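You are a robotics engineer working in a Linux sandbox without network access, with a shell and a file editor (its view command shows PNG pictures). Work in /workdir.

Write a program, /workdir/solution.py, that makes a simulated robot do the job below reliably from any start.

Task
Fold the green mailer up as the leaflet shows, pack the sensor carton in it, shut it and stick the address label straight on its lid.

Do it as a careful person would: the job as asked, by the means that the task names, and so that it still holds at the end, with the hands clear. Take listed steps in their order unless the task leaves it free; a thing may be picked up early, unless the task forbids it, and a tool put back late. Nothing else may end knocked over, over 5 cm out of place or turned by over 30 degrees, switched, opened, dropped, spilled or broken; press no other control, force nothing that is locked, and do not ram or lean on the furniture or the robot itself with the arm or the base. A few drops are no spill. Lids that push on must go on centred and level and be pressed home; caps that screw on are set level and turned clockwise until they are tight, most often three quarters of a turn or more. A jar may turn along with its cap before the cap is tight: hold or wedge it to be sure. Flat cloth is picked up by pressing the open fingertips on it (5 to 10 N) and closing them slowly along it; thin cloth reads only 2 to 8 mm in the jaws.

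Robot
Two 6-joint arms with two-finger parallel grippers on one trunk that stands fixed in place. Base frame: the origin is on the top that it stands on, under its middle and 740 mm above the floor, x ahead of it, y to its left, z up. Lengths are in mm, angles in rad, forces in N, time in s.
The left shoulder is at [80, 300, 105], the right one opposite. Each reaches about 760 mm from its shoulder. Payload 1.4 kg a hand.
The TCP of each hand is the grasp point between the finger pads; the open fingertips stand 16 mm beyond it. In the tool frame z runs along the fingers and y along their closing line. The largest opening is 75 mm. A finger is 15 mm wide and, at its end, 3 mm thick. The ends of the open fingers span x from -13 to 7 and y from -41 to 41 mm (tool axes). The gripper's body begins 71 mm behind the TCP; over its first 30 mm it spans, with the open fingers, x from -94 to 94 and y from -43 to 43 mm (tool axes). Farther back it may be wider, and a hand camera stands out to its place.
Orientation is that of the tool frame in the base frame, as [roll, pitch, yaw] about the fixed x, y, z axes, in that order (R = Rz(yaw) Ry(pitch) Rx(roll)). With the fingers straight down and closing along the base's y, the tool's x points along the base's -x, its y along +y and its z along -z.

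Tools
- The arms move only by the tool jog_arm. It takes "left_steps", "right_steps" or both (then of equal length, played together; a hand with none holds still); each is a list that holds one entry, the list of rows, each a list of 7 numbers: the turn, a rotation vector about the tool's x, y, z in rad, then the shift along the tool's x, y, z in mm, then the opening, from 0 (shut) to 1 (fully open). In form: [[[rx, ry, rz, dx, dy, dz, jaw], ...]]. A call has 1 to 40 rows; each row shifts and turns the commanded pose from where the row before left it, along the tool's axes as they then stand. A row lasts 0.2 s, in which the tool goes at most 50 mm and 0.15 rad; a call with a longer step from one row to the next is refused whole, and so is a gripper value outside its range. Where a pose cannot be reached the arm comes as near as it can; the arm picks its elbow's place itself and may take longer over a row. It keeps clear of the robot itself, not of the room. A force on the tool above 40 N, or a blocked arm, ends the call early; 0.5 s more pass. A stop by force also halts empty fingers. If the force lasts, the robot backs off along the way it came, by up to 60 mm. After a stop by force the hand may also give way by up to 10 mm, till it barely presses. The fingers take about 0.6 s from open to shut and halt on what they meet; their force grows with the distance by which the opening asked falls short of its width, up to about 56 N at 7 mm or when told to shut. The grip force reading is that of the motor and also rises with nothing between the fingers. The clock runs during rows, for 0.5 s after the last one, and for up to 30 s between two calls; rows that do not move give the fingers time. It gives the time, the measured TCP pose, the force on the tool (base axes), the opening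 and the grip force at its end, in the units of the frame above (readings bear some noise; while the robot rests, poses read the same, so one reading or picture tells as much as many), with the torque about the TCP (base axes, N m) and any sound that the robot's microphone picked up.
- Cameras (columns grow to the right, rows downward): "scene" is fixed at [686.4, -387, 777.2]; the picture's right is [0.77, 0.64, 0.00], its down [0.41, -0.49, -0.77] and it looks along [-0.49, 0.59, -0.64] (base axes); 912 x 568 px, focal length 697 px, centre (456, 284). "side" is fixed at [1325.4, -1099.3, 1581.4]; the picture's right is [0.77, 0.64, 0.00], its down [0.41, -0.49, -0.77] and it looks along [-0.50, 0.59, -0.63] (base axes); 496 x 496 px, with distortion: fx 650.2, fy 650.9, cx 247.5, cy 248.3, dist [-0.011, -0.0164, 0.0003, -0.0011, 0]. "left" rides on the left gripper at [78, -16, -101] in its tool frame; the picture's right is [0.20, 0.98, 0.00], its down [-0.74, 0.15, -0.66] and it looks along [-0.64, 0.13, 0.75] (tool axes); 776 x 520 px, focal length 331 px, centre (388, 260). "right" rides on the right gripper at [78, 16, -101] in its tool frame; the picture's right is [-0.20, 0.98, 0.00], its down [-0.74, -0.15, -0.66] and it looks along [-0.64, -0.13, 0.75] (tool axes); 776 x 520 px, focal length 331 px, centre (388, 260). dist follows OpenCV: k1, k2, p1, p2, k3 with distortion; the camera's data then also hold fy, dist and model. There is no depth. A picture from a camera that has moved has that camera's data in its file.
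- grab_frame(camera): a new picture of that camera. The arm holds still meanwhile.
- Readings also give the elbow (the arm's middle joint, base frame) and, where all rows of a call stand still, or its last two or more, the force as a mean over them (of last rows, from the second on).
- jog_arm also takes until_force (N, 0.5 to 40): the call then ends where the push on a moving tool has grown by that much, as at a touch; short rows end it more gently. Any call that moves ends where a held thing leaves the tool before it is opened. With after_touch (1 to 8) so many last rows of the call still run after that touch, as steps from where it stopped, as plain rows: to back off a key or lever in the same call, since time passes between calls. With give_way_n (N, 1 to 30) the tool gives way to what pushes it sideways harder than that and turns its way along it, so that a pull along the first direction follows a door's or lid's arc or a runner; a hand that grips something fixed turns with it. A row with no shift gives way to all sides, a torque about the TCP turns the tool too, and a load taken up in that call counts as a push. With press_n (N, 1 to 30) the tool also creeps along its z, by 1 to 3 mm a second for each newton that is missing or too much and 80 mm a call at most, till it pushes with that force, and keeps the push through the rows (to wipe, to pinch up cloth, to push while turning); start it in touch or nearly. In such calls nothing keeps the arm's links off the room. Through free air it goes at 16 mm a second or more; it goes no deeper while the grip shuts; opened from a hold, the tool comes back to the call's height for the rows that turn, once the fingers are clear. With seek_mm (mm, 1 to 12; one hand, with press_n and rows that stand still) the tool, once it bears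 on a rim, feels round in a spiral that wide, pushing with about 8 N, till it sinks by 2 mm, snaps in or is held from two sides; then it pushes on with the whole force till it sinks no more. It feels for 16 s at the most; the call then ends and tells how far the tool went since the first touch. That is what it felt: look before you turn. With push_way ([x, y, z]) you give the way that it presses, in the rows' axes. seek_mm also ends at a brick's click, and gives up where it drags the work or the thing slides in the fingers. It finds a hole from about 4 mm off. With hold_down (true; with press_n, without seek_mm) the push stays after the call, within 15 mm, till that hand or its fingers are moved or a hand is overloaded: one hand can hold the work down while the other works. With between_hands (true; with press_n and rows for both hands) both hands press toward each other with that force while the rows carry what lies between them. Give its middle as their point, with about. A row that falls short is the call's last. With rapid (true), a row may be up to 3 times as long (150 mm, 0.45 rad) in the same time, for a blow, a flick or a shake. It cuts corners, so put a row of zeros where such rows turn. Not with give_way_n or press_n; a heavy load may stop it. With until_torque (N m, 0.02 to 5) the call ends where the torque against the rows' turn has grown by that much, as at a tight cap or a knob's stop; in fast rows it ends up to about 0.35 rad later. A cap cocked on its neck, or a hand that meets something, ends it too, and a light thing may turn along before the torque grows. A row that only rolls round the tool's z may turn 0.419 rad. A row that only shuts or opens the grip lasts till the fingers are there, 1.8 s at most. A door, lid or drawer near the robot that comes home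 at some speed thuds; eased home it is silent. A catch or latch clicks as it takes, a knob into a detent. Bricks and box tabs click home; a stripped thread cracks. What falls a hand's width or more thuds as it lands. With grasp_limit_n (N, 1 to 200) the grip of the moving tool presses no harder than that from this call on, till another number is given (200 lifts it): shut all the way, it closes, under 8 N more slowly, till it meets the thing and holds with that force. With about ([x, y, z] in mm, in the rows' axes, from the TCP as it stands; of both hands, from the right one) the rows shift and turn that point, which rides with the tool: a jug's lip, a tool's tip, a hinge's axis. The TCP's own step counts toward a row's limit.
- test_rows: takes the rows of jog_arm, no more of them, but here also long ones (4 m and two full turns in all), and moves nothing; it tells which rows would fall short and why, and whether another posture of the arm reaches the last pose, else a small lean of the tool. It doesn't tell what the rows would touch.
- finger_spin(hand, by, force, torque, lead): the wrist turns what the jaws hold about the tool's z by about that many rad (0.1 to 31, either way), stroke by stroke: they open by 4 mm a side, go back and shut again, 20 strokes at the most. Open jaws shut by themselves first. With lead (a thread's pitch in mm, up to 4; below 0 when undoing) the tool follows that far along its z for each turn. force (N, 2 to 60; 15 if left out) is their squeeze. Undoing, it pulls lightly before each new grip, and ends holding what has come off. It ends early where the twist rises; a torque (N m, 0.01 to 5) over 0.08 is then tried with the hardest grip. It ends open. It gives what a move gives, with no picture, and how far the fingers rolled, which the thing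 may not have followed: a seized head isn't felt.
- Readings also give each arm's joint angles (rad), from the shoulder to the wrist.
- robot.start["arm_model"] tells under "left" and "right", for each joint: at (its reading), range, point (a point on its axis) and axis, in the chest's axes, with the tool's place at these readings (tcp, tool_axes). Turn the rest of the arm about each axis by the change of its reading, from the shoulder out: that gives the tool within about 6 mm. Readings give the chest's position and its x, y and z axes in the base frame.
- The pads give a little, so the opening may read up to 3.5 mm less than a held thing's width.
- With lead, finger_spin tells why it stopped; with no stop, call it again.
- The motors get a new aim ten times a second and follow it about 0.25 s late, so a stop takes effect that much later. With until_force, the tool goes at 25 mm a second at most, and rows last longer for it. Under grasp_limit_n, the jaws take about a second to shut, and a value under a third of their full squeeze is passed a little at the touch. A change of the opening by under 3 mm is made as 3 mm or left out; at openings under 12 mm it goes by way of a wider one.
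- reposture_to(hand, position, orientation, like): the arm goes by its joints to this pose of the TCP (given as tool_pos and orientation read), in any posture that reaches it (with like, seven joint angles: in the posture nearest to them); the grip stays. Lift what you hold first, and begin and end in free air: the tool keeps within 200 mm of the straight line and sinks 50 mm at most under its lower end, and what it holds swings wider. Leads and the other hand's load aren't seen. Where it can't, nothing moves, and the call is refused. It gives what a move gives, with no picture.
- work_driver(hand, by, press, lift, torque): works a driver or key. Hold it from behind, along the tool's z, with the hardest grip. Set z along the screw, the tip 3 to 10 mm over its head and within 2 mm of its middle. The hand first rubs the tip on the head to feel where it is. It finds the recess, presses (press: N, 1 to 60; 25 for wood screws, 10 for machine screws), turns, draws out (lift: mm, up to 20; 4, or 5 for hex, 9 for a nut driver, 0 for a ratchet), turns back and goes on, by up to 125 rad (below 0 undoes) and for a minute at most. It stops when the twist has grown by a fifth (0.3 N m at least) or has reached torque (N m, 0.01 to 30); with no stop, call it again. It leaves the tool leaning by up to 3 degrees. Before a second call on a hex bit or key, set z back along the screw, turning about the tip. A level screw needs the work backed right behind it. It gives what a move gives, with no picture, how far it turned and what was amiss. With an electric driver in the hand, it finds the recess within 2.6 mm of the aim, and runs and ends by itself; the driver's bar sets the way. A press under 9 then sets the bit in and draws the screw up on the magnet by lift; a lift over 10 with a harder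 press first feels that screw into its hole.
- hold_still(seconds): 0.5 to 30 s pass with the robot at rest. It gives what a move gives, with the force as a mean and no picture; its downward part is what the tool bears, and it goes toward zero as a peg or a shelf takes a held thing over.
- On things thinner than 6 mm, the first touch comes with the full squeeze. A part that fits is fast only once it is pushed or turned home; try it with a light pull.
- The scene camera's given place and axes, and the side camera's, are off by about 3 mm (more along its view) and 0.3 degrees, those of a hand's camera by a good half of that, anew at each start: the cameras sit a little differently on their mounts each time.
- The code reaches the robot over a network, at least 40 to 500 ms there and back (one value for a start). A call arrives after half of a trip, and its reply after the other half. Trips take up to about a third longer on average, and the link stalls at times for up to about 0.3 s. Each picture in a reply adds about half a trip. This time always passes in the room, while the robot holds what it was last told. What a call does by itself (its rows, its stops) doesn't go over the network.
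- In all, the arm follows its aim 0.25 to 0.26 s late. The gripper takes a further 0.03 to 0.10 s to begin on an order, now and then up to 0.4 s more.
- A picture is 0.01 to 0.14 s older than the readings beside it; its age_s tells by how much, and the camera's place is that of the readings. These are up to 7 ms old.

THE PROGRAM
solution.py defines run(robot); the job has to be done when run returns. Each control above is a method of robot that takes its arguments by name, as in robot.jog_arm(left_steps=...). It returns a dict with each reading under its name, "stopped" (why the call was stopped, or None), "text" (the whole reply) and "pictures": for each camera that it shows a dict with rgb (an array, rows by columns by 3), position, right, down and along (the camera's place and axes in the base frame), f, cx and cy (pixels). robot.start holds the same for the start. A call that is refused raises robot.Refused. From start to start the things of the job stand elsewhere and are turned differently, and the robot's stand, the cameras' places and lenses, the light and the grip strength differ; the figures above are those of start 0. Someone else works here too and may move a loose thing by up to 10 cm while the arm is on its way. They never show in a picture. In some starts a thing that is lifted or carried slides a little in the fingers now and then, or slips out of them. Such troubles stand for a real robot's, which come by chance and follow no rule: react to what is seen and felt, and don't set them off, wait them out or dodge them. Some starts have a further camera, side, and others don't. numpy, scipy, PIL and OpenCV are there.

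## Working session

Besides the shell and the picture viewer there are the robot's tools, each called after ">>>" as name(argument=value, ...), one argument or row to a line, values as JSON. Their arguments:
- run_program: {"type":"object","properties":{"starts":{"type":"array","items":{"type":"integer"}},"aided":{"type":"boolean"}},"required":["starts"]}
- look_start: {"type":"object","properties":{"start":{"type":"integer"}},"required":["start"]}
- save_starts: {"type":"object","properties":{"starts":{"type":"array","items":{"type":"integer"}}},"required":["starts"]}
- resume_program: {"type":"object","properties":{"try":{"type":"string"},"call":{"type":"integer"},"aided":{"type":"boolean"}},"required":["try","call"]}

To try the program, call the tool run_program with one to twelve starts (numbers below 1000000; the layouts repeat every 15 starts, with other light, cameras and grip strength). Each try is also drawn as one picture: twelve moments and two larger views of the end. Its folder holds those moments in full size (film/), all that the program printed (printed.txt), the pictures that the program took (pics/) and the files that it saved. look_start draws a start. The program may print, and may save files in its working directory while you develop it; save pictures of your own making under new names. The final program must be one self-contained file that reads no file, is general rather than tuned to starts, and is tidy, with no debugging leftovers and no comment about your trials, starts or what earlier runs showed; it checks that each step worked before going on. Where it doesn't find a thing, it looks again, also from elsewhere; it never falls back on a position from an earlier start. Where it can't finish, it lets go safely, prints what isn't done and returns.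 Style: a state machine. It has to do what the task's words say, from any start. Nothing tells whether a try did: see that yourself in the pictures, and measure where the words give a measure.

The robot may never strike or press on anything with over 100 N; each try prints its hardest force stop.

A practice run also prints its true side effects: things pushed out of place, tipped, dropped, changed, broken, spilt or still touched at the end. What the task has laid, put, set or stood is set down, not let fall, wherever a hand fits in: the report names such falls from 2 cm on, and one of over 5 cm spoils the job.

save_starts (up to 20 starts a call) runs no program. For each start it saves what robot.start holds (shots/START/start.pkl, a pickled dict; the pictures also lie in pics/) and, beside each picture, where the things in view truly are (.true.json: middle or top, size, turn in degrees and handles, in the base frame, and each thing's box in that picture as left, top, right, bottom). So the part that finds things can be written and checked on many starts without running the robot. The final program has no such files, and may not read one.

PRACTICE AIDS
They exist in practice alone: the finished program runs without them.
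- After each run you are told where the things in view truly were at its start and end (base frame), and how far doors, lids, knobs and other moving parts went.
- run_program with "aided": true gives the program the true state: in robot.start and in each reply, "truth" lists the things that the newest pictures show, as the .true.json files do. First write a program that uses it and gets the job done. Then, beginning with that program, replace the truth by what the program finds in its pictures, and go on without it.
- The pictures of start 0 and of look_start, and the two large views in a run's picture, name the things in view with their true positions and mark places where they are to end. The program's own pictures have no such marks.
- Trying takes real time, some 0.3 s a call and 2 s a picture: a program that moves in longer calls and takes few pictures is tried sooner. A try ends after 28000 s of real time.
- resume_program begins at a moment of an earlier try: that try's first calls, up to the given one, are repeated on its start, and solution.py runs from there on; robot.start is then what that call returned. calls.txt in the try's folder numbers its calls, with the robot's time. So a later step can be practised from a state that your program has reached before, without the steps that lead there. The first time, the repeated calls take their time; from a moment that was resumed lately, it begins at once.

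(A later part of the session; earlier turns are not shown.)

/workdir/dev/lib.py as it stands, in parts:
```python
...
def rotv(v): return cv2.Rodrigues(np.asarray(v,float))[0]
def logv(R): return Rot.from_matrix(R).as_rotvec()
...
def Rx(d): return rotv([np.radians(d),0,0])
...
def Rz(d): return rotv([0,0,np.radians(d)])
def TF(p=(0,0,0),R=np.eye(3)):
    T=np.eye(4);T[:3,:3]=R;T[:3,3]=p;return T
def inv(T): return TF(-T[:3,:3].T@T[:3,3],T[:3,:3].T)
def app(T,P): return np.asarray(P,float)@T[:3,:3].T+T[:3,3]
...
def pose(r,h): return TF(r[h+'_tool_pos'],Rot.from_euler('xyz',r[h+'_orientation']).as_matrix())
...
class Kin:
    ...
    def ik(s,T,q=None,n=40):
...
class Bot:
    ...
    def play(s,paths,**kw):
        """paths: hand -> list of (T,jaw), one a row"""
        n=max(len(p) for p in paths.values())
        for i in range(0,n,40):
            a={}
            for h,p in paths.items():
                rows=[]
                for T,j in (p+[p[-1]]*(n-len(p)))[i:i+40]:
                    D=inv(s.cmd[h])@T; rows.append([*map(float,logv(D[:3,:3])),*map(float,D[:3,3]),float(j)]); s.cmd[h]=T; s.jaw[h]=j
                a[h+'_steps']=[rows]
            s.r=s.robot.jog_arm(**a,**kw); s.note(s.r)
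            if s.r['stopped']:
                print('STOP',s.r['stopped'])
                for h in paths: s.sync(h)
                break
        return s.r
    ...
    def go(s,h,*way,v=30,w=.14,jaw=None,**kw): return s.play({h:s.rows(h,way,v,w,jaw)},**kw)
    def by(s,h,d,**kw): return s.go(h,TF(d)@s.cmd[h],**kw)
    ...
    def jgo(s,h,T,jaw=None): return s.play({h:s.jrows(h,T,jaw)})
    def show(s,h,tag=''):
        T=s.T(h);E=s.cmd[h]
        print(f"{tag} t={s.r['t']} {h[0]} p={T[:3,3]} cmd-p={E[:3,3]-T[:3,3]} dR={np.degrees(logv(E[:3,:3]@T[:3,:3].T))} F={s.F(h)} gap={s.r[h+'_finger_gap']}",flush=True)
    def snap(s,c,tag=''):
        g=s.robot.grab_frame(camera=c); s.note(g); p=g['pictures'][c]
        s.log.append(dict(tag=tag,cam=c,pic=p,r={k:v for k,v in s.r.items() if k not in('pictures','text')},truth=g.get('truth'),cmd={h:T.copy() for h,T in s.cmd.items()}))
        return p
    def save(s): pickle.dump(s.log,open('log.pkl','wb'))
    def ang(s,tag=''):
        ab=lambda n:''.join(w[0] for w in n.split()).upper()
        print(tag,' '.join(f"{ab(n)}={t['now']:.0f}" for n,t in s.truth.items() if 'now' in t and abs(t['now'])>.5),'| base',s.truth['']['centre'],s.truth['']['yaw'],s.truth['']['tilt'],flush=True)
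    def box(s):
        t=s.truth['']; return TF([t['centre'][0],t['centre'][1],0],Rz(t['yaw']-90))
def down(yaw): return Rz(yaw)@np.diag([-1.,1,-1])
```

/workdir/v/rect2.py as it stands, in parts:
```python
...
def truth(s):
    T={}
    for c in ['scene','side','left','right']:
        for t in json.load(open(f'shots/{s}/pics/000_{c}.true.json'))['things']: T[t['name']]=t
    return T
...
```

>>> run_program(
  starts=[12],
  aided=true,
)

```text
start 12: the program ran to its end; ended at 53 s after 36 calls; force stops 0; side effects: none; picture: runs/003_start12/film.png
truly, at the start (base frame, mm): green mailer middle [282.0, 221.0, 2.0], turned 106.0 degrees; sensor carton middle [138.0, -110.0, 16.0], turned 90.0 degrees; green mailer inside top [278.0, 220.0, 3.0], turned 106.0 degrees; address label middle [129.0, 560.0, 75.0], turned 90.0 degrees; green mailer front wall middle [364.0, 244.0, 2.0], turned to 0.0 degrees (shut 90.0, open 0.0); green mailer right front ear middle [332.0, 349.0, 2.0], turned to -0.0 degrees (shut 90.0, open 0.0); green mailer right outer wall middle [249.0, 334.0, 2.0], turned to -0.0 degrees (shut 90.0, open 0.0); green mailer left front ear middle [393.0, 138.0, 2.0], turned to -0.0 degrees (shut 90.0, open 0.0); green mailer right wall top middle [241.0, 365.0, 2.0], turned to 0.0 degrees (shut 90.0, open 0.0); green mailer right inner wall middle [232.0, 395.0, 2.0], turned to 0.0 degrees (shut 90.0, open 0.0); green mailer left outer wall middle [314.0, 108.0, 2.0], turned to -0.0 degrees (shut 90.0, open 0.0); green mailer back wall middle [199.0, 197.0, 2.0], turned to -0.0 degrees (shut 90.0, open 0.0); green mailer right back ear middle [171.0, 303.0, 2.0], turned to 0.0 degrees (shut 90.0, open 0.0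); green mailer left wall top middle [323.0, 77.0, 2.0], turned to 0.0 degrees (shut 90.0, open 0.0); green mailer left inner wall middle [332.0, 46.0, 2.0], turned to 0.0 degrees (shut 90.0, open 0.0); green mailer left back ear middle [231.0, 92.0, 2.0], turned to 0.0 degrees (shut 90.0, open 0.0)
truly, at the end (base frame, mm): green mailer middle [282.0, 221.0, 2.0], turned 106.0 degrees; sensor carton middle [138.0, -110.0, 16.0], turned 90.0 degrees; green mailer inside top [278.0, 220.0, 3.0], turned 106.0 degrees; address label middle [129.0, 560.0, 75.0], turned 90.0 degrees; green mailer right back ear middle [171.0, 303.0, 2.0], turned to 0.0 degrees (shut 90.0, open 0.0); green mailer right outer wall middle [249.0, 334.0, 2.0], turned to -0.0 degrees (shut 90.0, open 0.0); green mailer right wall top middle [241.0, 365.0, 2.0], turned to 0.0 degrees (shut 90.0, open 0.0); green mailer right lid wing middle [91.0, 268.0, 2.0], turned to 0.0 degrees (shut 90.0, open 0.0); green mailer back wall middle [199.0, 197.0, 2.0], turned to -0.0 degrees (shut 90.0, open 0.0); green mailer right inner wall middle [232.0, 395.0, 2.0], turned to 0.0 degrees (shut 90.0, open 0.0); green mailer lid middle [119.0, 174.0, 2.0], turned to -0.0 degrees (shut 90.0, open 0.0); green mailer left inner wall middle [332.0, 46.0, 2.0], turned to 0.0 degrees (shut 90.0, open 0.0); green mailer right front ear middle [332.0, 349.0, 2.0], turned to -0.0 degrees (shut 90.0, open 0.0); green mailer left wall top middle [323.0, 77.0, 2.0], turned to 0.0 degrees (shut 90.0, open 0.0); green mailer front wall middle [364.0, 244.0, 2.0], turned to 0.0 degrees (shut 90.0, open 0.0); green mailer tuck flap middle [42.0, 152.0, 2.0], turned to -0.0 degrees (shut 90.0, open 0.0)
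truly, parts that move: green mailer front wall turns from 90 (shut) to 0 (open) degrees: 0 at the start, 0 to 0 on the way, 0 at the end; green mailer right front ear turns from 90 (shut) to 0 (open) degrees: -0 at the start, -0 to -0 on the way, -0 at the end; green mailer right outer wall turns from 90 (shut) to 0 (open) degrees: -0 at the start, -0 to -0 on the way, -0 at the end; green mailer left front ear turns from 90 (shut) to 0 (open) degrees: -0 at the start, -0 to -0 on the way, -0 at the end; green mailer right wall top turns from 90 (shut) to 0 (open) degrees: 0 at the start, 0 to 0 on the way, 0 at the end; green mailer right inner wall turns from 90 (shut) to 0 (open) degrees: 0 at the start, 0 to 0 on the way, 0 at the end; green mailer left outer wall turns from 90 (shut) to 0 (open) degrees: -0 at the start, -0 to -0 on the way, -0 at the end; green mailer back wall turns from 90 (shut) to 0 (open) degrees: -0 at the start, -0 to -0 on the way, -0 at the end
0 t=1.1 l p=[361.8 261.2 140.3] cmd-p=[-1.8 -1.2 -0.3] dR=[0.2 0.2 0.1] F=[ 1.3 -0.4  1. ] gap=75.0
1 t=2.3 l p=[300.9 217.5 148.7] cmd-p=[-0.9  2.5  1.3] dR=[ 0.3 -0.   0.1] F=[ 1.4 -0.1  0.5] gap=75.0
2 t=4.1 l p=[250.9 200.4 150.4] cmd-p=[-0.9 -0.4 -0.4] dR=[-0.  -0.1 -0.5] F=[ 0.9 -0.7  0.5] gap=75.0
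3 t=7.0 l p=[221.4 258.7 150.8] cmd-p=[-1.4  1.3 -0.8] dR=[-0.   0.3 -0.1] F=[-0.2 -0.2  0.2] gap=75.0
4 t=12.5 l p=[228.5 239.6 148.6] cmd-p=[1.5 0.4 1.4] dR=[-0.1 -0.   0.5] F=[-0.2  0.4  0. ] gap=75.0
UNREACH left [-0.3 -0.5  2.1  1.5  1.6  1.4] -0.01009657856466406
5 t=14.4 l p=[202.9 297.3 148.5] cmd-p=[-2.9  2.7  1.5] dR=[-0.1  0.2  3.6] F=[ 0.6  1.1 -1. ] gap=75.0
UNREACH left [ 1.2 -0.7  2.2  1.7  1.6  2.6] -9
6 t=15.6 l p=[201.4 276.2 146.9] cmd-p=[  -1.4 -126.2    3.1] dR=[ -0.6   0.2 135.3] F=[ 0.3  1.4 -0.2] gap=75.0
7 t=23.7 l p=[145.  150.9  57.3] cmd-p=[185.   49.1   2.7] dR=[ -0.1   0.3 135. ] F=[ 0.2 -0.2  0.2] gap=75.0
8 t=25.9 l p=[159.6 202.3  58.1] cmd-p=[ 90.4 -52.3   1.9] dR=[-0.2  0.4 92.7] F=[ 0.7 -0.5  0.6] gap=75.0
9 t=33.5 l p=[289.2 268.   59.6] cmd-p=[-109.2   12.     0.4] dR=[-0.1  0.1 93.1] F=[-0.4  0.4  0.6] gap=75.0
UNREACH left [ 1.2 -0.6  2.5  1.2  1.6  2.6] -9
10 t=36.0 l p=[213.7 284.3  57.8] cmd-p=[ -13.7 -164.3    2.2] dR=[   0.4    0.  -142.2] F=[ 0.1 -0.8  0.6] gap=75.0
0 t=45.1 r p=[ 301.1 -132.   128.9] cmd-p=[-1.1  2.   1.1] dR=[ 0.4 -0.5  0.5] F=[1.4 0.7 0.5] gap=75.0
1 t=46.3 r p=[ 301.8 -130.5  102.3] cmd-p=[-1.8  0.5 -2.3] dR=[-0.6  0.2 -0.2] F=[0.1 0.4 0.9] gap=75.0
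```

```bash
cd /workdir; cat > dev/mont.py <<'E'
import sys,pickle,cv2,numpy as np,glob
def mont(ims,cols,w,out,tags=None):
    T=[]
    for i,im in enumerate(ims):
        h=int(w*520/776); s=min(w/im.shape[1],h/im.shape[0]); t=np.zeros((h,w,3),np.uint8)
        r=cv2.resize(im,None,fx=s,fy=s,interpolation=cv2.INTER_AREA if s<1 else cv2.INTER_CUBIC); t[:r.shape[0],:r.shape[1]]=r[:h,:w]
        cv2.putText(t,str(tags[i] if tags else i),(4,16),0,.55,(0,255,255),1,cv2.LINE_AA); T.append(t)
    while len(T)%cols: T.append(T[0]*0)
    cv2.imwrite(out,np.vstack([np.hstack(T[i:i+cols]) for i in range(0,len(T),cols)]))
def last(k=-1): return sorted(glob.glob('/workdir/runs/*'))[k]
def load(d=None):
    d=d or last()
    if not d.startswith('/'): d=glob.glob(f'/workdir/runs/{d}*')[0]
    return pickle.load(open(d+'/log.pkl','rb'))
if __name__=='__main__':
    a=sys.argv[1:]; L=load(a[0] if a and a[0]!='-' else None)
    cols=int(a[1]) if len(a)>1 else 3; w=int(a[2]) if len(a)>2 else 500
    idx=eval(a[3]) if len(a)>3 else range(len(L))
    mont([np.ascontiguousarray(L[i]['pic']['rgb'][...,::-1]) for i in idx],cols,w,'/workdir/v/m.png',[f"{i} {L[i]['tag']}" for i in idx])
E
python3 dev/mont.py - 3 600 "[0,1,2,3,4,7,8,9,10,11,12,13,15,16,17]"
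```

```text
(no output)
```

View /workdir/v/m.png

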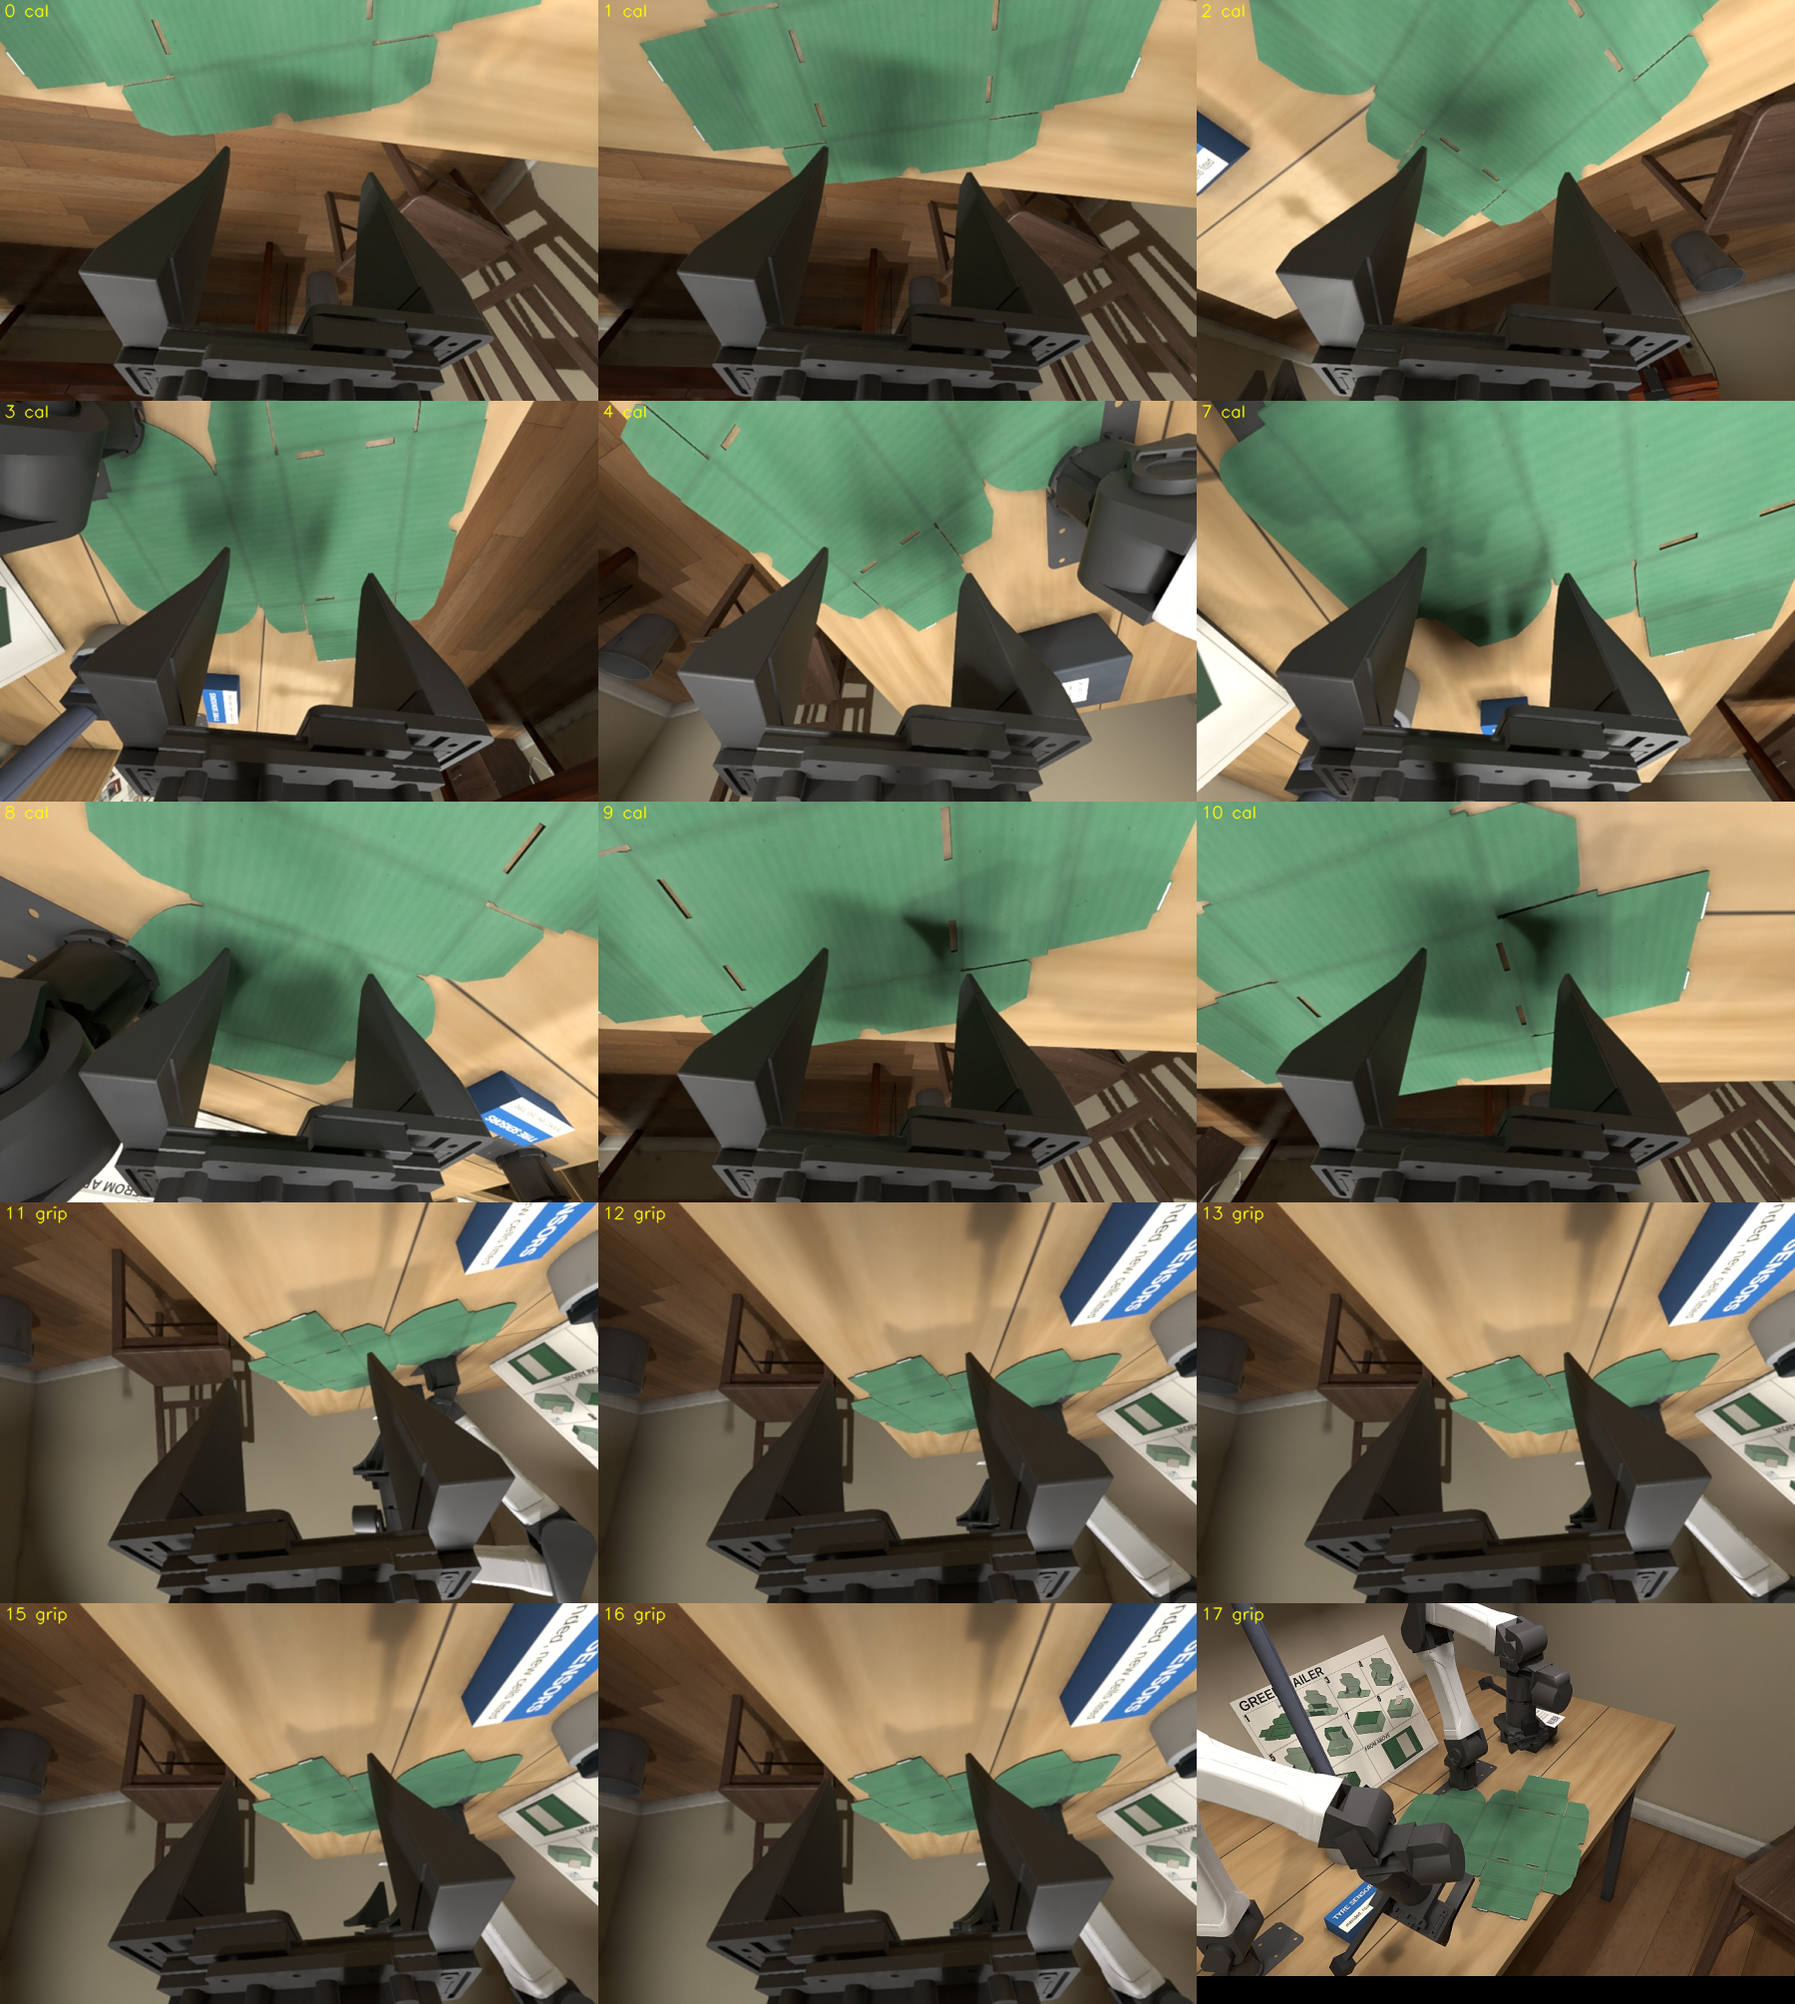

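```bash
cd /workdir/dev; cat > flat.py <<'E'
from lib import *
from mont import load,mont
from scipy.ndimage import map_coordinates
HALF=np.array([(-276.5,0),(-276.5,56),(-274,65),(-268,70.5),(-260,72.5),(-225,74),(-225,78),(-218,78),(-201,127),(-173,128),(-158,122),(-143,112),(-130,100),(-119,85),(-115,78),(-115,85),(-112,86),(-111,113),(-97,138),(-64,138),(-61,135),(-61,88),
 (-57,88),(-57,148),(-54,148),(-51.5,209),(51.5,209),(54,148),(57,148),(57,88),(61,88),(61,135),(64,138),(97,138),(111,113),(112,86),(114.5,85),(114.5,10),(107,7),(104,0)],float)
def outline(half=HALF,step=4):
    P=np.vstack([half,half[::-1][1:-1]*[1,-1]]);S=[];N=[]
    for a,b in zip(P,np.roll(P,-1,0)):
        L=np.linalg.norm(b-a)
        if L<6: continue
        n=int(L/step); t=(b-a)/L
        for k in range(n): S.append(a+(b-a)*(k+.5)/n);N.append([-t[1],t[0]])
    return np.array(S),np.array(N)
def camT(p): 
    u,_,vt=np.linalg.svd(np.column_stack([p['right'],p['down'],p['along']])); return TF(p['position'],u@vt)
def proj(p,Tc,P):
    d=app(inv(Tc),P); z=np.maximum(d[...,2],1e-3)
    return np.stack([p['cx']-.5+p['f']*d[...,0]/z,p['cy']-.5+p['f']*d[...,1]/z],-1)
def green(rgb):
    f=cv2.GaussianBlur(rgb.astype(np.float32),(0,0),.7); return (f[...,1]-f[...,0])/(f[...,1]+f[...,0]+20),f.mean(2)
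def fitcam(p,B,Tc=None,half=HALF,dbg=False):
    S,N=outline(half); g,lum=green(p['rgb']); Tc=camT(p) if Tc is None else Tc
    for rad in [45,45,30,30,20,12,8,5,4,4,4]:
        c=app(inv(B),Tc[:3,3]); face=((c[:2]-S)*N).sum(1)>0
        P=app(B,np.c_[S,np.where(face,0,3.)]); Q=app(B,np.c_[S+np.c_[N[:,1],-N[:,0]]*.5,np.where(face,0,3.)]); O=app(B,np.c_[S+N*.5,np.where(face,0,3.)])
        P=app(B,np.c_[S,np.full(len(S),3.)]);Q=app(B,np.c_[S+np.c_[N[:,1],-N[:,0]]*.5,np.full(len(S),3.)]);O=app(B,np.c_[S+N*.5,np.full(len(S),3.)])
        x=proj(p,Tc,P); t=proj(p,Tc,Q)-x; n=np.c_[-t[:,1],t[:,0]]; n/=np.linalg.norm(n,axis=1)[:,None]+1e-9; n*=np.sign((n*(proj(p,Tc,O)-x)).sum(1))[:,None]
        H,W=g.shape; ok=(x[:,0]>5)&(x[:,0]<W-5)&(x[:,1]>5)&(x[:,1]<H-5)&(app(inv(Tc),P)[:,2]>20)
        k=np.arange(-rad-3,rad+3.01,.5); X=x[:,None]+n[:,None]*k[None,:,None]
        G=map_coordinates(g,[X[...,1],X[...,0]],order=1,mode='nearest'); Lm=map_coordinates(lum,[X[...,1],X[...,0]],order=1,mode='nearest')
        th=.06
        cr=(G[:,:-1]>th)&(G[:,1:]<=th); cr[:,:6]=0; cr[:,-6:]=0; cr[:,:-6]&=(Lm[:,7:]>60)&(G[:,7:]<-.03)
        d=np.where(cr,np.abs(k[:-1]),1e9); j=d.argmin(1); ok&=d.min(1)<1e8; i=np.arange(len(j))
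        e=k[j]+.5*(G[i,j]-th)/(G[i,j]-G[i,j+1]+1e-9)
        J=np.zeros((len(x),6))
        for a in range(6):
            dv=np.zeros(6);dv[a]=1; T2=Tc@TF(dv[:3]*.1,rotv(dv[3:]*.1/200)); J[:,a]=((proj(p,T2,P)-x)*n).sum(1)/.1
        w=ok/(1+(e/(rad/4))**2)
        dv=np.linalg.solve(J.T@(J*w[:,None])+(.5 if rad>10 else .01)*np.eye(6),J.T@(w*e)); Tc=Tc@TF(dv[:3],rotv(dv[3:]/200))
    return Tc,ok.sum(),np.median(np.abs(e[ok]))
def boxT(truth):
    t=[t for t in truth if t['name']=='green mailer'][0]; return TF([*t['centre'][:2],0],Rz(t['yaw']-90))
if __name__=='__main__':
    L=load('003'); acc=0;ws=0; s=4
    vv,uu=np.meshgrid(np.arange(-220,220,1/s),np.arange(-285,125,1/s))
    for i,l in enumerate(L[:11]):
        B=boxT(l['truth']); p=l['pic']; Tc,n,e=fitcam(p,B); T=pose(l['r'],'left'); Tt=Tc@inv(camT(p))@T
        print(i,n,round(e,2),'dp',Tt[:3,3]-T[:3,3],'dR base',np.degrees(logv(Tt[:3,:3]@T[:3,:3].T)),'tool',np.degrees(logv(T[:3,:3].T@Tt[:3,:3])),np.round(l['r']['left_joint angles'],2).tolist())
        P=app(B,np.stack([uu,vv,uu*0+3],-1)); x=proj(p,Tc,P).astype(np.float32)
        im=cv2.remap(p['rgb'][...,::-1],x[...,0],x[...,1],cv2.INTER_CUBIC).astype(float)
        ok=(x[...,0]>2)&(x[...,0]<773)&(x[...,1]>2)&(x[...,1]<260)&(im.mean(2)>55)
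        w=ok*(100/np.linalg.norm(P-Tc[:3,3],axis=-1))**8*(e<.7); acc=acc+im*w[...,None]; ws=ws+w
    im=(acc/(ws[...,None]+1e-20)).astype(np.uint8)
    for sg in (1,-1):
        for a in HALF: cv2.circle(im,(int((a[1]*sg+220)*s),int((a[0]+285)*s)),2,(0,0,255),-1)
    cv2.imwrite('../v/flat.png',im)
E
python3 flat.py
```

```text
0 134 0.29 dp [ 4.2 -1.1  2.7] dR base [ 1.5  2.1 -3.6] tool [-1.5  2.1  3.6] [0.11, 0.29, 0.0, 1.43, 1.42, 1.57, 0.11]
1 174 0.42 dp [0.3 5.2 1.1] dR base [ 0.6  0.3 -4. ] tool [-0.6  0.3  4. ] [0.28, 0.09, 0.0, 1.63, 1.41, 1.57, 0.28]
2 171 0.49 dp [3.3 2.  2.2] dR base [ 1.2  0.3 -3.6] tool [-0.8  1.   3.6] [0.52, -0.05, 0.0, 1.77, 1.42, 1.57, -0.18]
3 190 0.21 dp [ 2.9 -2.7  2.4] dR base [ 1.3  0.2 -4. ] tool [0.2 1.3 4. ] [0.49, -0.34, 0.0, 2.0, 1.48, 1.57, -1.08]
4 150 0.41 dp [-2.2 -1.7  1.5] dR base [ 1.2  0.9 -3.9] tool [-1.4 -0.6  4. ] [0.12, -0.3, 0.0, 1.98, 1.46, 1.57, 1.16]
5 134 0.46 dp [-5.6 -2.8  0.6] dR base [-0.   0.6 -4.3] tool [-0.6 -0.   4.3] [-0.29, -0.49, 0.0, 2.1, 1.53, 1.57, 1.39]
6 141 0.48 dp [-6.3 -1.2  0.5] dR base [ 0.4  0.2 -4.1] tool [-0.2 -0.4  4.1] [-0.15, -0.51, 0.0, 2.12, 1.53, 1.57, 1.51]
7 124 0.41 dp [7.  1.5 1.4] dR base [ 1.4 -0.7 -3.7] tool [-0.3  1.5  3.7] [1.21, -0.23, 0.0, 2.3, 1.07, 1.57, -0.63]
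8 127 0.31 dp [ 4.  -1.2  0.6] dR base [ 1.1 -0.5 -3.6] tool [0.7 0.9 3.6] [1.1, -0.56, 0.0, 2.49, 1.2, 1.58, -1.56]
9 100 0.23 dp [1.6 2.3 0.7] dR base [ 0.6  0.4 -4.2] tool [-0.5  0.5  4.2] [0.13, 0.04, 0.0, 2.04, 1.05, 1.57, 0.07]
10 128 0.35 dp [ 1.8  1.8 -0.2] dR base [ 0.6  0.2 -4.1] tool [-0.6  0.3  4.1] [0.11, -0.26, 0.0, 2.32, 1.08, 1.57, -0.03]
```

View /workdir/v/flat.png

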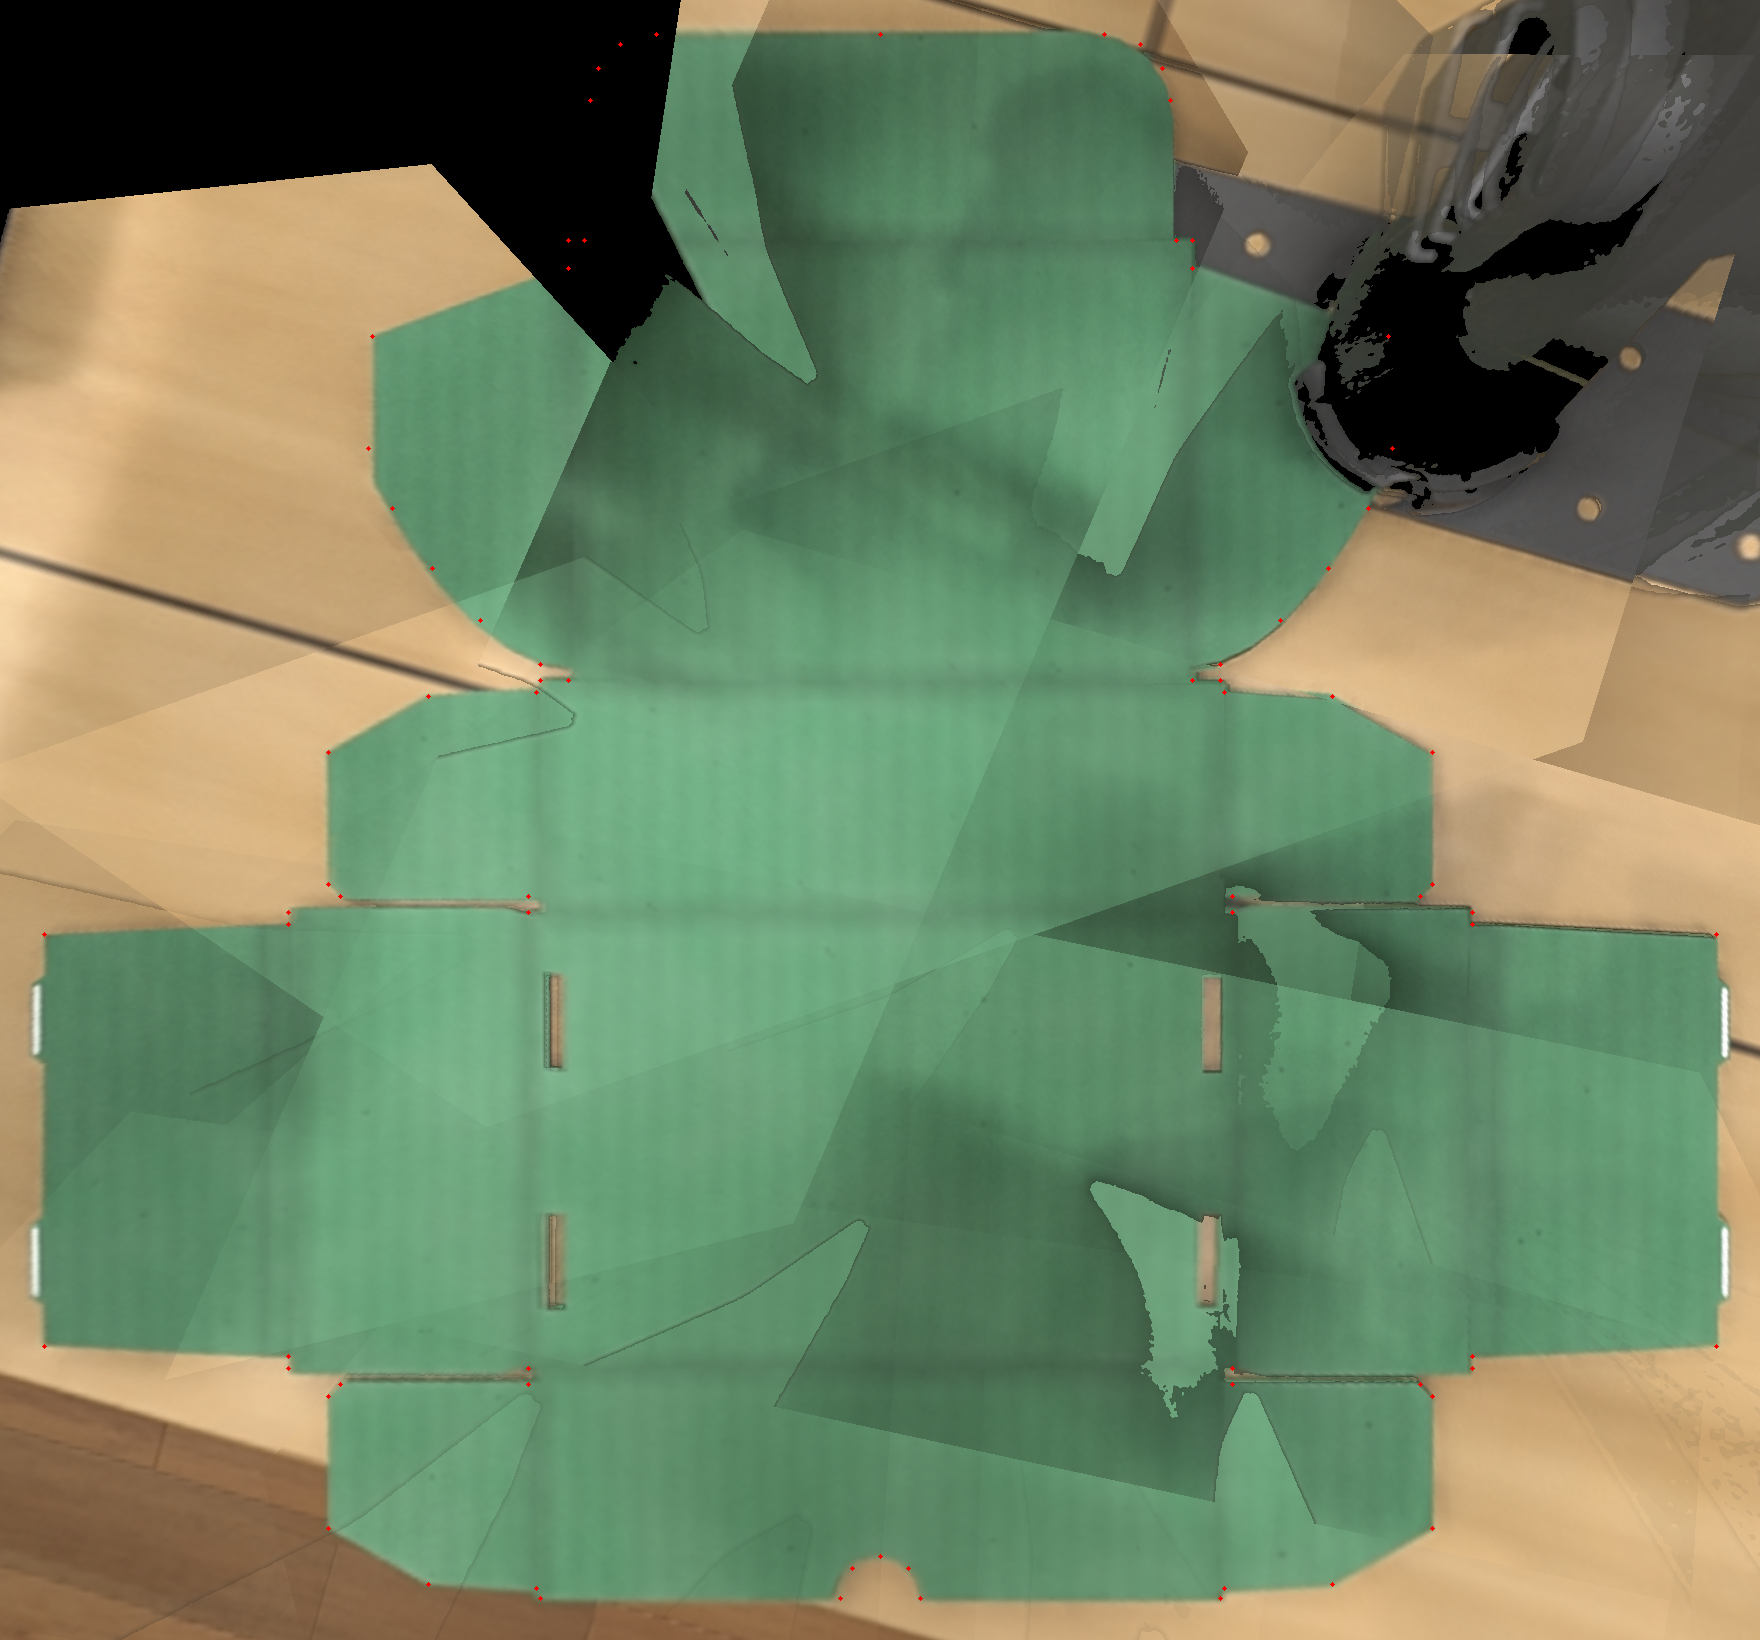

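```bash
cd /workdir/dev; python3 - <<'E'
s=open('lib.py').read()
s=s.replace("""        n=max(len(p) for p in paths.values())
""","""        n=max(len(p) for p in paths.values())
        for h,p in paths.items():
            q=s.q(h)
            for T,j in p:
                q,m=s.kin[h].ik(T,q)
                if m<0.01: s.save(); raise RuntimeError(f'unreachable {h} {T[:3,3]} {np.round(q,2).tolist()} {m}')
""")
open('lib.py','w').write(s)
E
cat > exp.py <<'E'
from lib import *
def run(robot):
    b=Bot(robot); L,R='left','right'
    b.jgo(R,TF((330,-130,130),Rx(45)@down(90)))
    for y,j in [(0,1),(0,0),(-90,0),(-90,1),(-135,0)]:
        b.jgo(L,TF((330,20 if y>-100 else 40,40),down(y)),jaw=j); b.show(L); b.snap(R,f'grip{y}')
    b.by(L,(0,0,60))
    b.jgo(R,TF((330,-250,130),down(0)))
    B=b.box(); c=B[:3,3]; yaw=b.truth['']['yaw']-90
    b.jgo(L,TF(c+(0,0,60),down(yaw)),jaw=1)
    b.go(L,TF(c+(0,0,26),down(yaw)));b.show(L)
    for i in range(9):
        b.by(L,(0,0,-2)); b.show(L,'dn')
    for i in range(2):
        b.by(L,(0,0,0)); b.show(L,'still')
    b.ang()
    for i in range(4):
        b.by(L,(0,-20,0),v=10); b.show(L,'drag'); b.snap('scene');b.ang()
    b.go(L,TF(b.cmd[L][:3,3],down(yaw-20)),w=.05); b.show(L,'turn');b.snap('scene'); b.ang()
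    b.by(L,(0,0,3)); b.show(L,'up')
    b.by(L,(0,0,3)); b.show(L,'up')
    b.by(L,(0,0,30)); b.show(L,'up')
    b.save()
E
```

```text
(no output)
```

>>> run_program(
  starts=[7],
  aided=true,
)

```text
start 7: the program ran to its end; ended at 46 s after 39 calls; force stops 0; side effects: none; picture: runs/004_start7/film.png
truly, at the start (base frame, mm): green mailer middle [259.0, 301.0, 2.0], turned 81.0 degrees; sensor carton middle [145.0, -125.0, 16.0], turned 91.0 degrees; green mailer inside top [255.0, 301.0, 3.0], turned 81.0 degrees; address label middle [127.0, 544.0, 75.0], turned 91.0 degrees; green mailer front wall middle [343.0, 287.0, 2.0], turned to 0.0 degrees (shut 90.0, open 0.0); green mailer right front ear middle [359.0, 396.0, 2.0], turned to -0.0 degrees (shut 90.0, open 0.0); green mailer left front ear middle [325.0, 179.0, 2.0], turned to -0.0 degrees (shut 90.0, open 0.0); green mailer right outer wall middle [277.0, 417.0, 2.0], turned to -0.0 degrees (shut 90.0, open 0.0); green mailer right wall top middle [282.0, 449.0, 2.0], turned to 0.0 degrees (shut 90.0, open 0.0); green mailer left outer wall middle [240.0, 184.0, 2.0], turned to -0.0 degrees (shut 90.0, open 0.0); green mailer right inner wall middle [287.0, 480.0, 2.0], turned to 0.0 degrees (shut 90.0, open 0.0); green mailer left wall top middle [235.0, 152.0, 2.0], turned to 0.0 degrees (shut 90.0, open 0.0); green mailer back wall middle [174.0, 314.0, 2.0], turned to -0.0 degrees (shut 90.0, open 0.0); green mailer right back ear middle [193.0, 422.0, 2.0], turned to 0.0 degrees (shut 90.0, open 0.0); green mailer left inner wall middle [230.0, 121.0, 2.0], turned to 0.0 degrees (shut 90.0, open 0.0); green mailer left back ear middle [158.0, 205.0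, 2.0], turned to 0.0 degrees (shut 90.0, open 0.0)
truly, at the end (base frame, mm): green mailer middle [260.0, 288.0, 2.0], turned 82.0 degrees; sensor carton middle [145.0, -125.0, 16.0], turned 91.0 degrees; green mailer inside top [256.0, 289.0, 3.0], turned 82.0 degrees; address label middle [127.0, 544.0, 75.0], turned 91.0 degrees; green mailer left back ear middle [161.0, 192.0, 2.0], turned to 0.0 degrees (shut 90.0, open 0.0); green mailer left outer wall middle [243.0, 172.0, 2.0], turned to -0.0 degrees (shut 90.0, open 0.0); green mailer left wall top middle [238.0, 140.0, 2.0], turned to 0.1 degrees (shut 90.0, open 0.0); green mailer left inner wall middle [233.0, 109.0, 2.0], turned to 0.0 degrees (shut 90.0, open 0.0); green mailer back wall middle [175.0, 301.0, 2.0], turned to 0.0 degrees (shut 90.0, open 0.0); green mailer left lid wing middle [77.0, 216.0, 2.0], turned to 0.0 degrees (shut 90.0, open 0.0); green mailer left front ear middle [327.0, 168.0, 2.0], turned to 0.1 degrees (shut 90.0, open 0.0); green mailer lid middle [92.0, 313.0, 2.0], turned to 0.0 degrees (shut 90.0, open 0.0); green mailer front wall middle [344.0, 276.0, 2.0], turned to 0.0 degrees (shut 90.0, open 0.0); green mailer right back ear middle [192.0, 409.0, 2.0], turned to 0.0 degrees (shut 90.0, open 0.0); green mailer tuck flap middle [13.0, 325.0, 2.0], turned to -0.0 degrees (shut 90.0, open 0.0); green mailer right outer wall middle [277.0, 405.0, 2.0], turned to 0.0 degrees (shut 90.0, open 0.0)
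truly, parts that move: green mailer front wall turns from 90 (shut) to 0 (open) degrees: 0 at the start, 0 to 0 on the way, 0 at the end; green mailer right front ear turns from 90 (shut) to 0 (open) degrees: -0 at the start, -0 to -0 on the way, -0 at the end; green mailer left front ear turns from 90 (shut) to 0 (open) degrees: -0 at the start, -0 to 0.1 on the way, 0.1 at the end; green mailer right outer wall turns from 90 (shut) to 0 (open) degrees: -0 at the start, -0 to -0 on the way, 0 at the end; green mailer right wall top turns from 90 (shut) to 0 (open) degrees: 0 at the start, 0 to 0 on the way, 0 at the end; green mailer left outer wall turns from 90 (shut) to 0 (open) degrees: -0 at the start, -0 to -0 on the way, -0 at the end; green mailer right inner wall turns from 90 (shut) to 0 (open) degrees: 0 at the start, 0 to 0 on the way, 0 at the end; green mailer left wall top turns from 90 (shut) to 0 (open) degrees: 0 at the start, 0 to 0.1 on the way, 0.1 at the end
 45.6  39.3] cmd-p=[12.3 -5.6  0.7] dR=[ -0.4  -0.4 -20.7] F=[-0.3  0.3 -0.2] gap=0.0
 t=27.3 l p=[161.6 266.1  26.6] cmd-p=[97.4 34.9 -0.6] dR=[  0.    0.2 -19.8] F=[1.1 0.1 0.1] gap=75.1
dn t=28.2 l p=[160.8 266.6  25. ] cmd-p=[98.2 34.4 -1. ] dR=[ -0.   -0.  -19.9] F=[0.5 0.2 0.6] gap=75.1
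dn t=29.0 l p=[161.  266.7  23.3] cmd-p=[98.  34.3 -1.3] dR=[ -0.   -0.  -19.9] F=[-0.3  0.2 -0.4] gap=75.1
dn t=29.8 l p=[161.1 266.2  21.4] cmd-p=[97.9 34.8 -1.4] dR=[ -0.    0.1 -19.9] F=[ 0.2 -0.5  0.8] gap=75.1
dn t=30.7 l p=[161.  266.2  21.5] cmd-p=[98.  34.8 -3.5] dR=[ -0.    0.1 -19.9] F=[ 1.5 -0.6  0.3] gap=75.1
dn t=31.5 l p=[161.  266.2  21.4] cmd-p=[98.  34.8 -5.4] dR=[ -0.    0.1 -19.9] F=[-0.4 -0.2  0.3] gap=75.1
dn t=32.3 l p=[161.  266.2  21.4] cmd-p=[98.  34.8 -7.4] dR=[ -0.   -0.  -19.9] F=[-0.2 -0.3  1.4] gap=75.1
dn t=33.2 l p=[161.  266.2  21.4] cmd-p=[98.  34.8 -9.4] dR=[ -0.   -0.  -19.9] F=[ 0.5 -0.1  0.1] gap=75.1
dn t=34.0 l p=[161.  266.3  21.4] cmd-p=[ 98.   34.7 -11.4] dR=[ -0.   -0.  -19.9] F=[-0.3 -0.4  0.9] gap=75.1
dn t=34.9 l p=[160.9 266.3  21.4] cmd-p=[ 98.1  34.7 -13.4] dR=[ -0.   -0.  -19.9] F=[ 0.1 -0.4  0.1] gap=75.1
still t=35.7 l p=[160.9 266.3  21.4] cmd-p=[ 98.1  34.7 -13.4] dR=[ -0.   -0.  -19.9] F=[0.6 0.8 0.1] gap=75.1
still t=36.5 l p=[160.9 266.3  21.4] cmd-p=[ 98.1  34.7 -13.4] dR=[ -0.   -0.  -19.9] F=[-0.1 -0.8  1.3] gap=75.1
  | base [259.0, 301.0, 2.0] 81.0 0
drag t=37.7 l p=[165.1 247.7  19.9] cmd-p=[ 93.9  33.3 -11.9] dR=[ -0.1  -0.3 -20.2] F=[0.  1.  0.2] gap=75.1
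  | base [259.0, 300.0, 2.0] 81.0 0
drag t=38.9 l p=[172.  229.9  20.3] cmd-p=[ 87.   31.1 -12.3] dR=[ -0.1  -0.4 -20.1] F=[-0.3  0.6  0.1] gap=75.1
  | base [259.0, 299.0, 2.0] 81.0 0
drag t=40.1 l p=[179.  211.9  20.5] cmd-p=[ 80.   29.1 -12.5] dR=[ -0.2  -0.6 -20. ] F=[-0.1  0.4 -0.5] gap=75.1
  | base [259.0, 297.0, 2.0] 81.0 0
drag t=41.4 l p=[184.5 194.3  20.6] cmd-p=[ 74.5  26.7 -12.6] dR=[ -0.4  -0.8 -19.9] F=[-0.6  1.4  0.9] gap=74.7
  | base [260.0, 290.0, 2.0] 82.0 0
turn t=43.6 l p=[188.8 191.8  20.1] cmd-p=[ 70.2  29.2 -12.1] dR=[  0.1  -0.2 -20.5] F=[-0.2  0.2  0.2] gap=75.1
  | base [260.0, 288.0, 2.0] 82.0 0
up t=44.7 l p=[188.7 191.9  22. ] cmd-p=[ 70.3  29.1 -11. ] dR=[ -0.   -0.4 -20.3] F=[ 0.7  0.6 -0.4] gap=75.1
up t=45.5 l p=[188.9 191.6  24.7] cmd-p=[ 70.1  29.4 -10.7] dR=[ -0.   -0.4 -20.3] F=[ 0.5  0.  -0.4] gap=75.1
up t=46.4 l p=[188.2 192.   54.2] cmd-p=[ 70.8  29.  -10.2] dR=[ -0.   -0.4 -20.2] F=[ 0.9 -0.5 -1.2] gap=75.1
```

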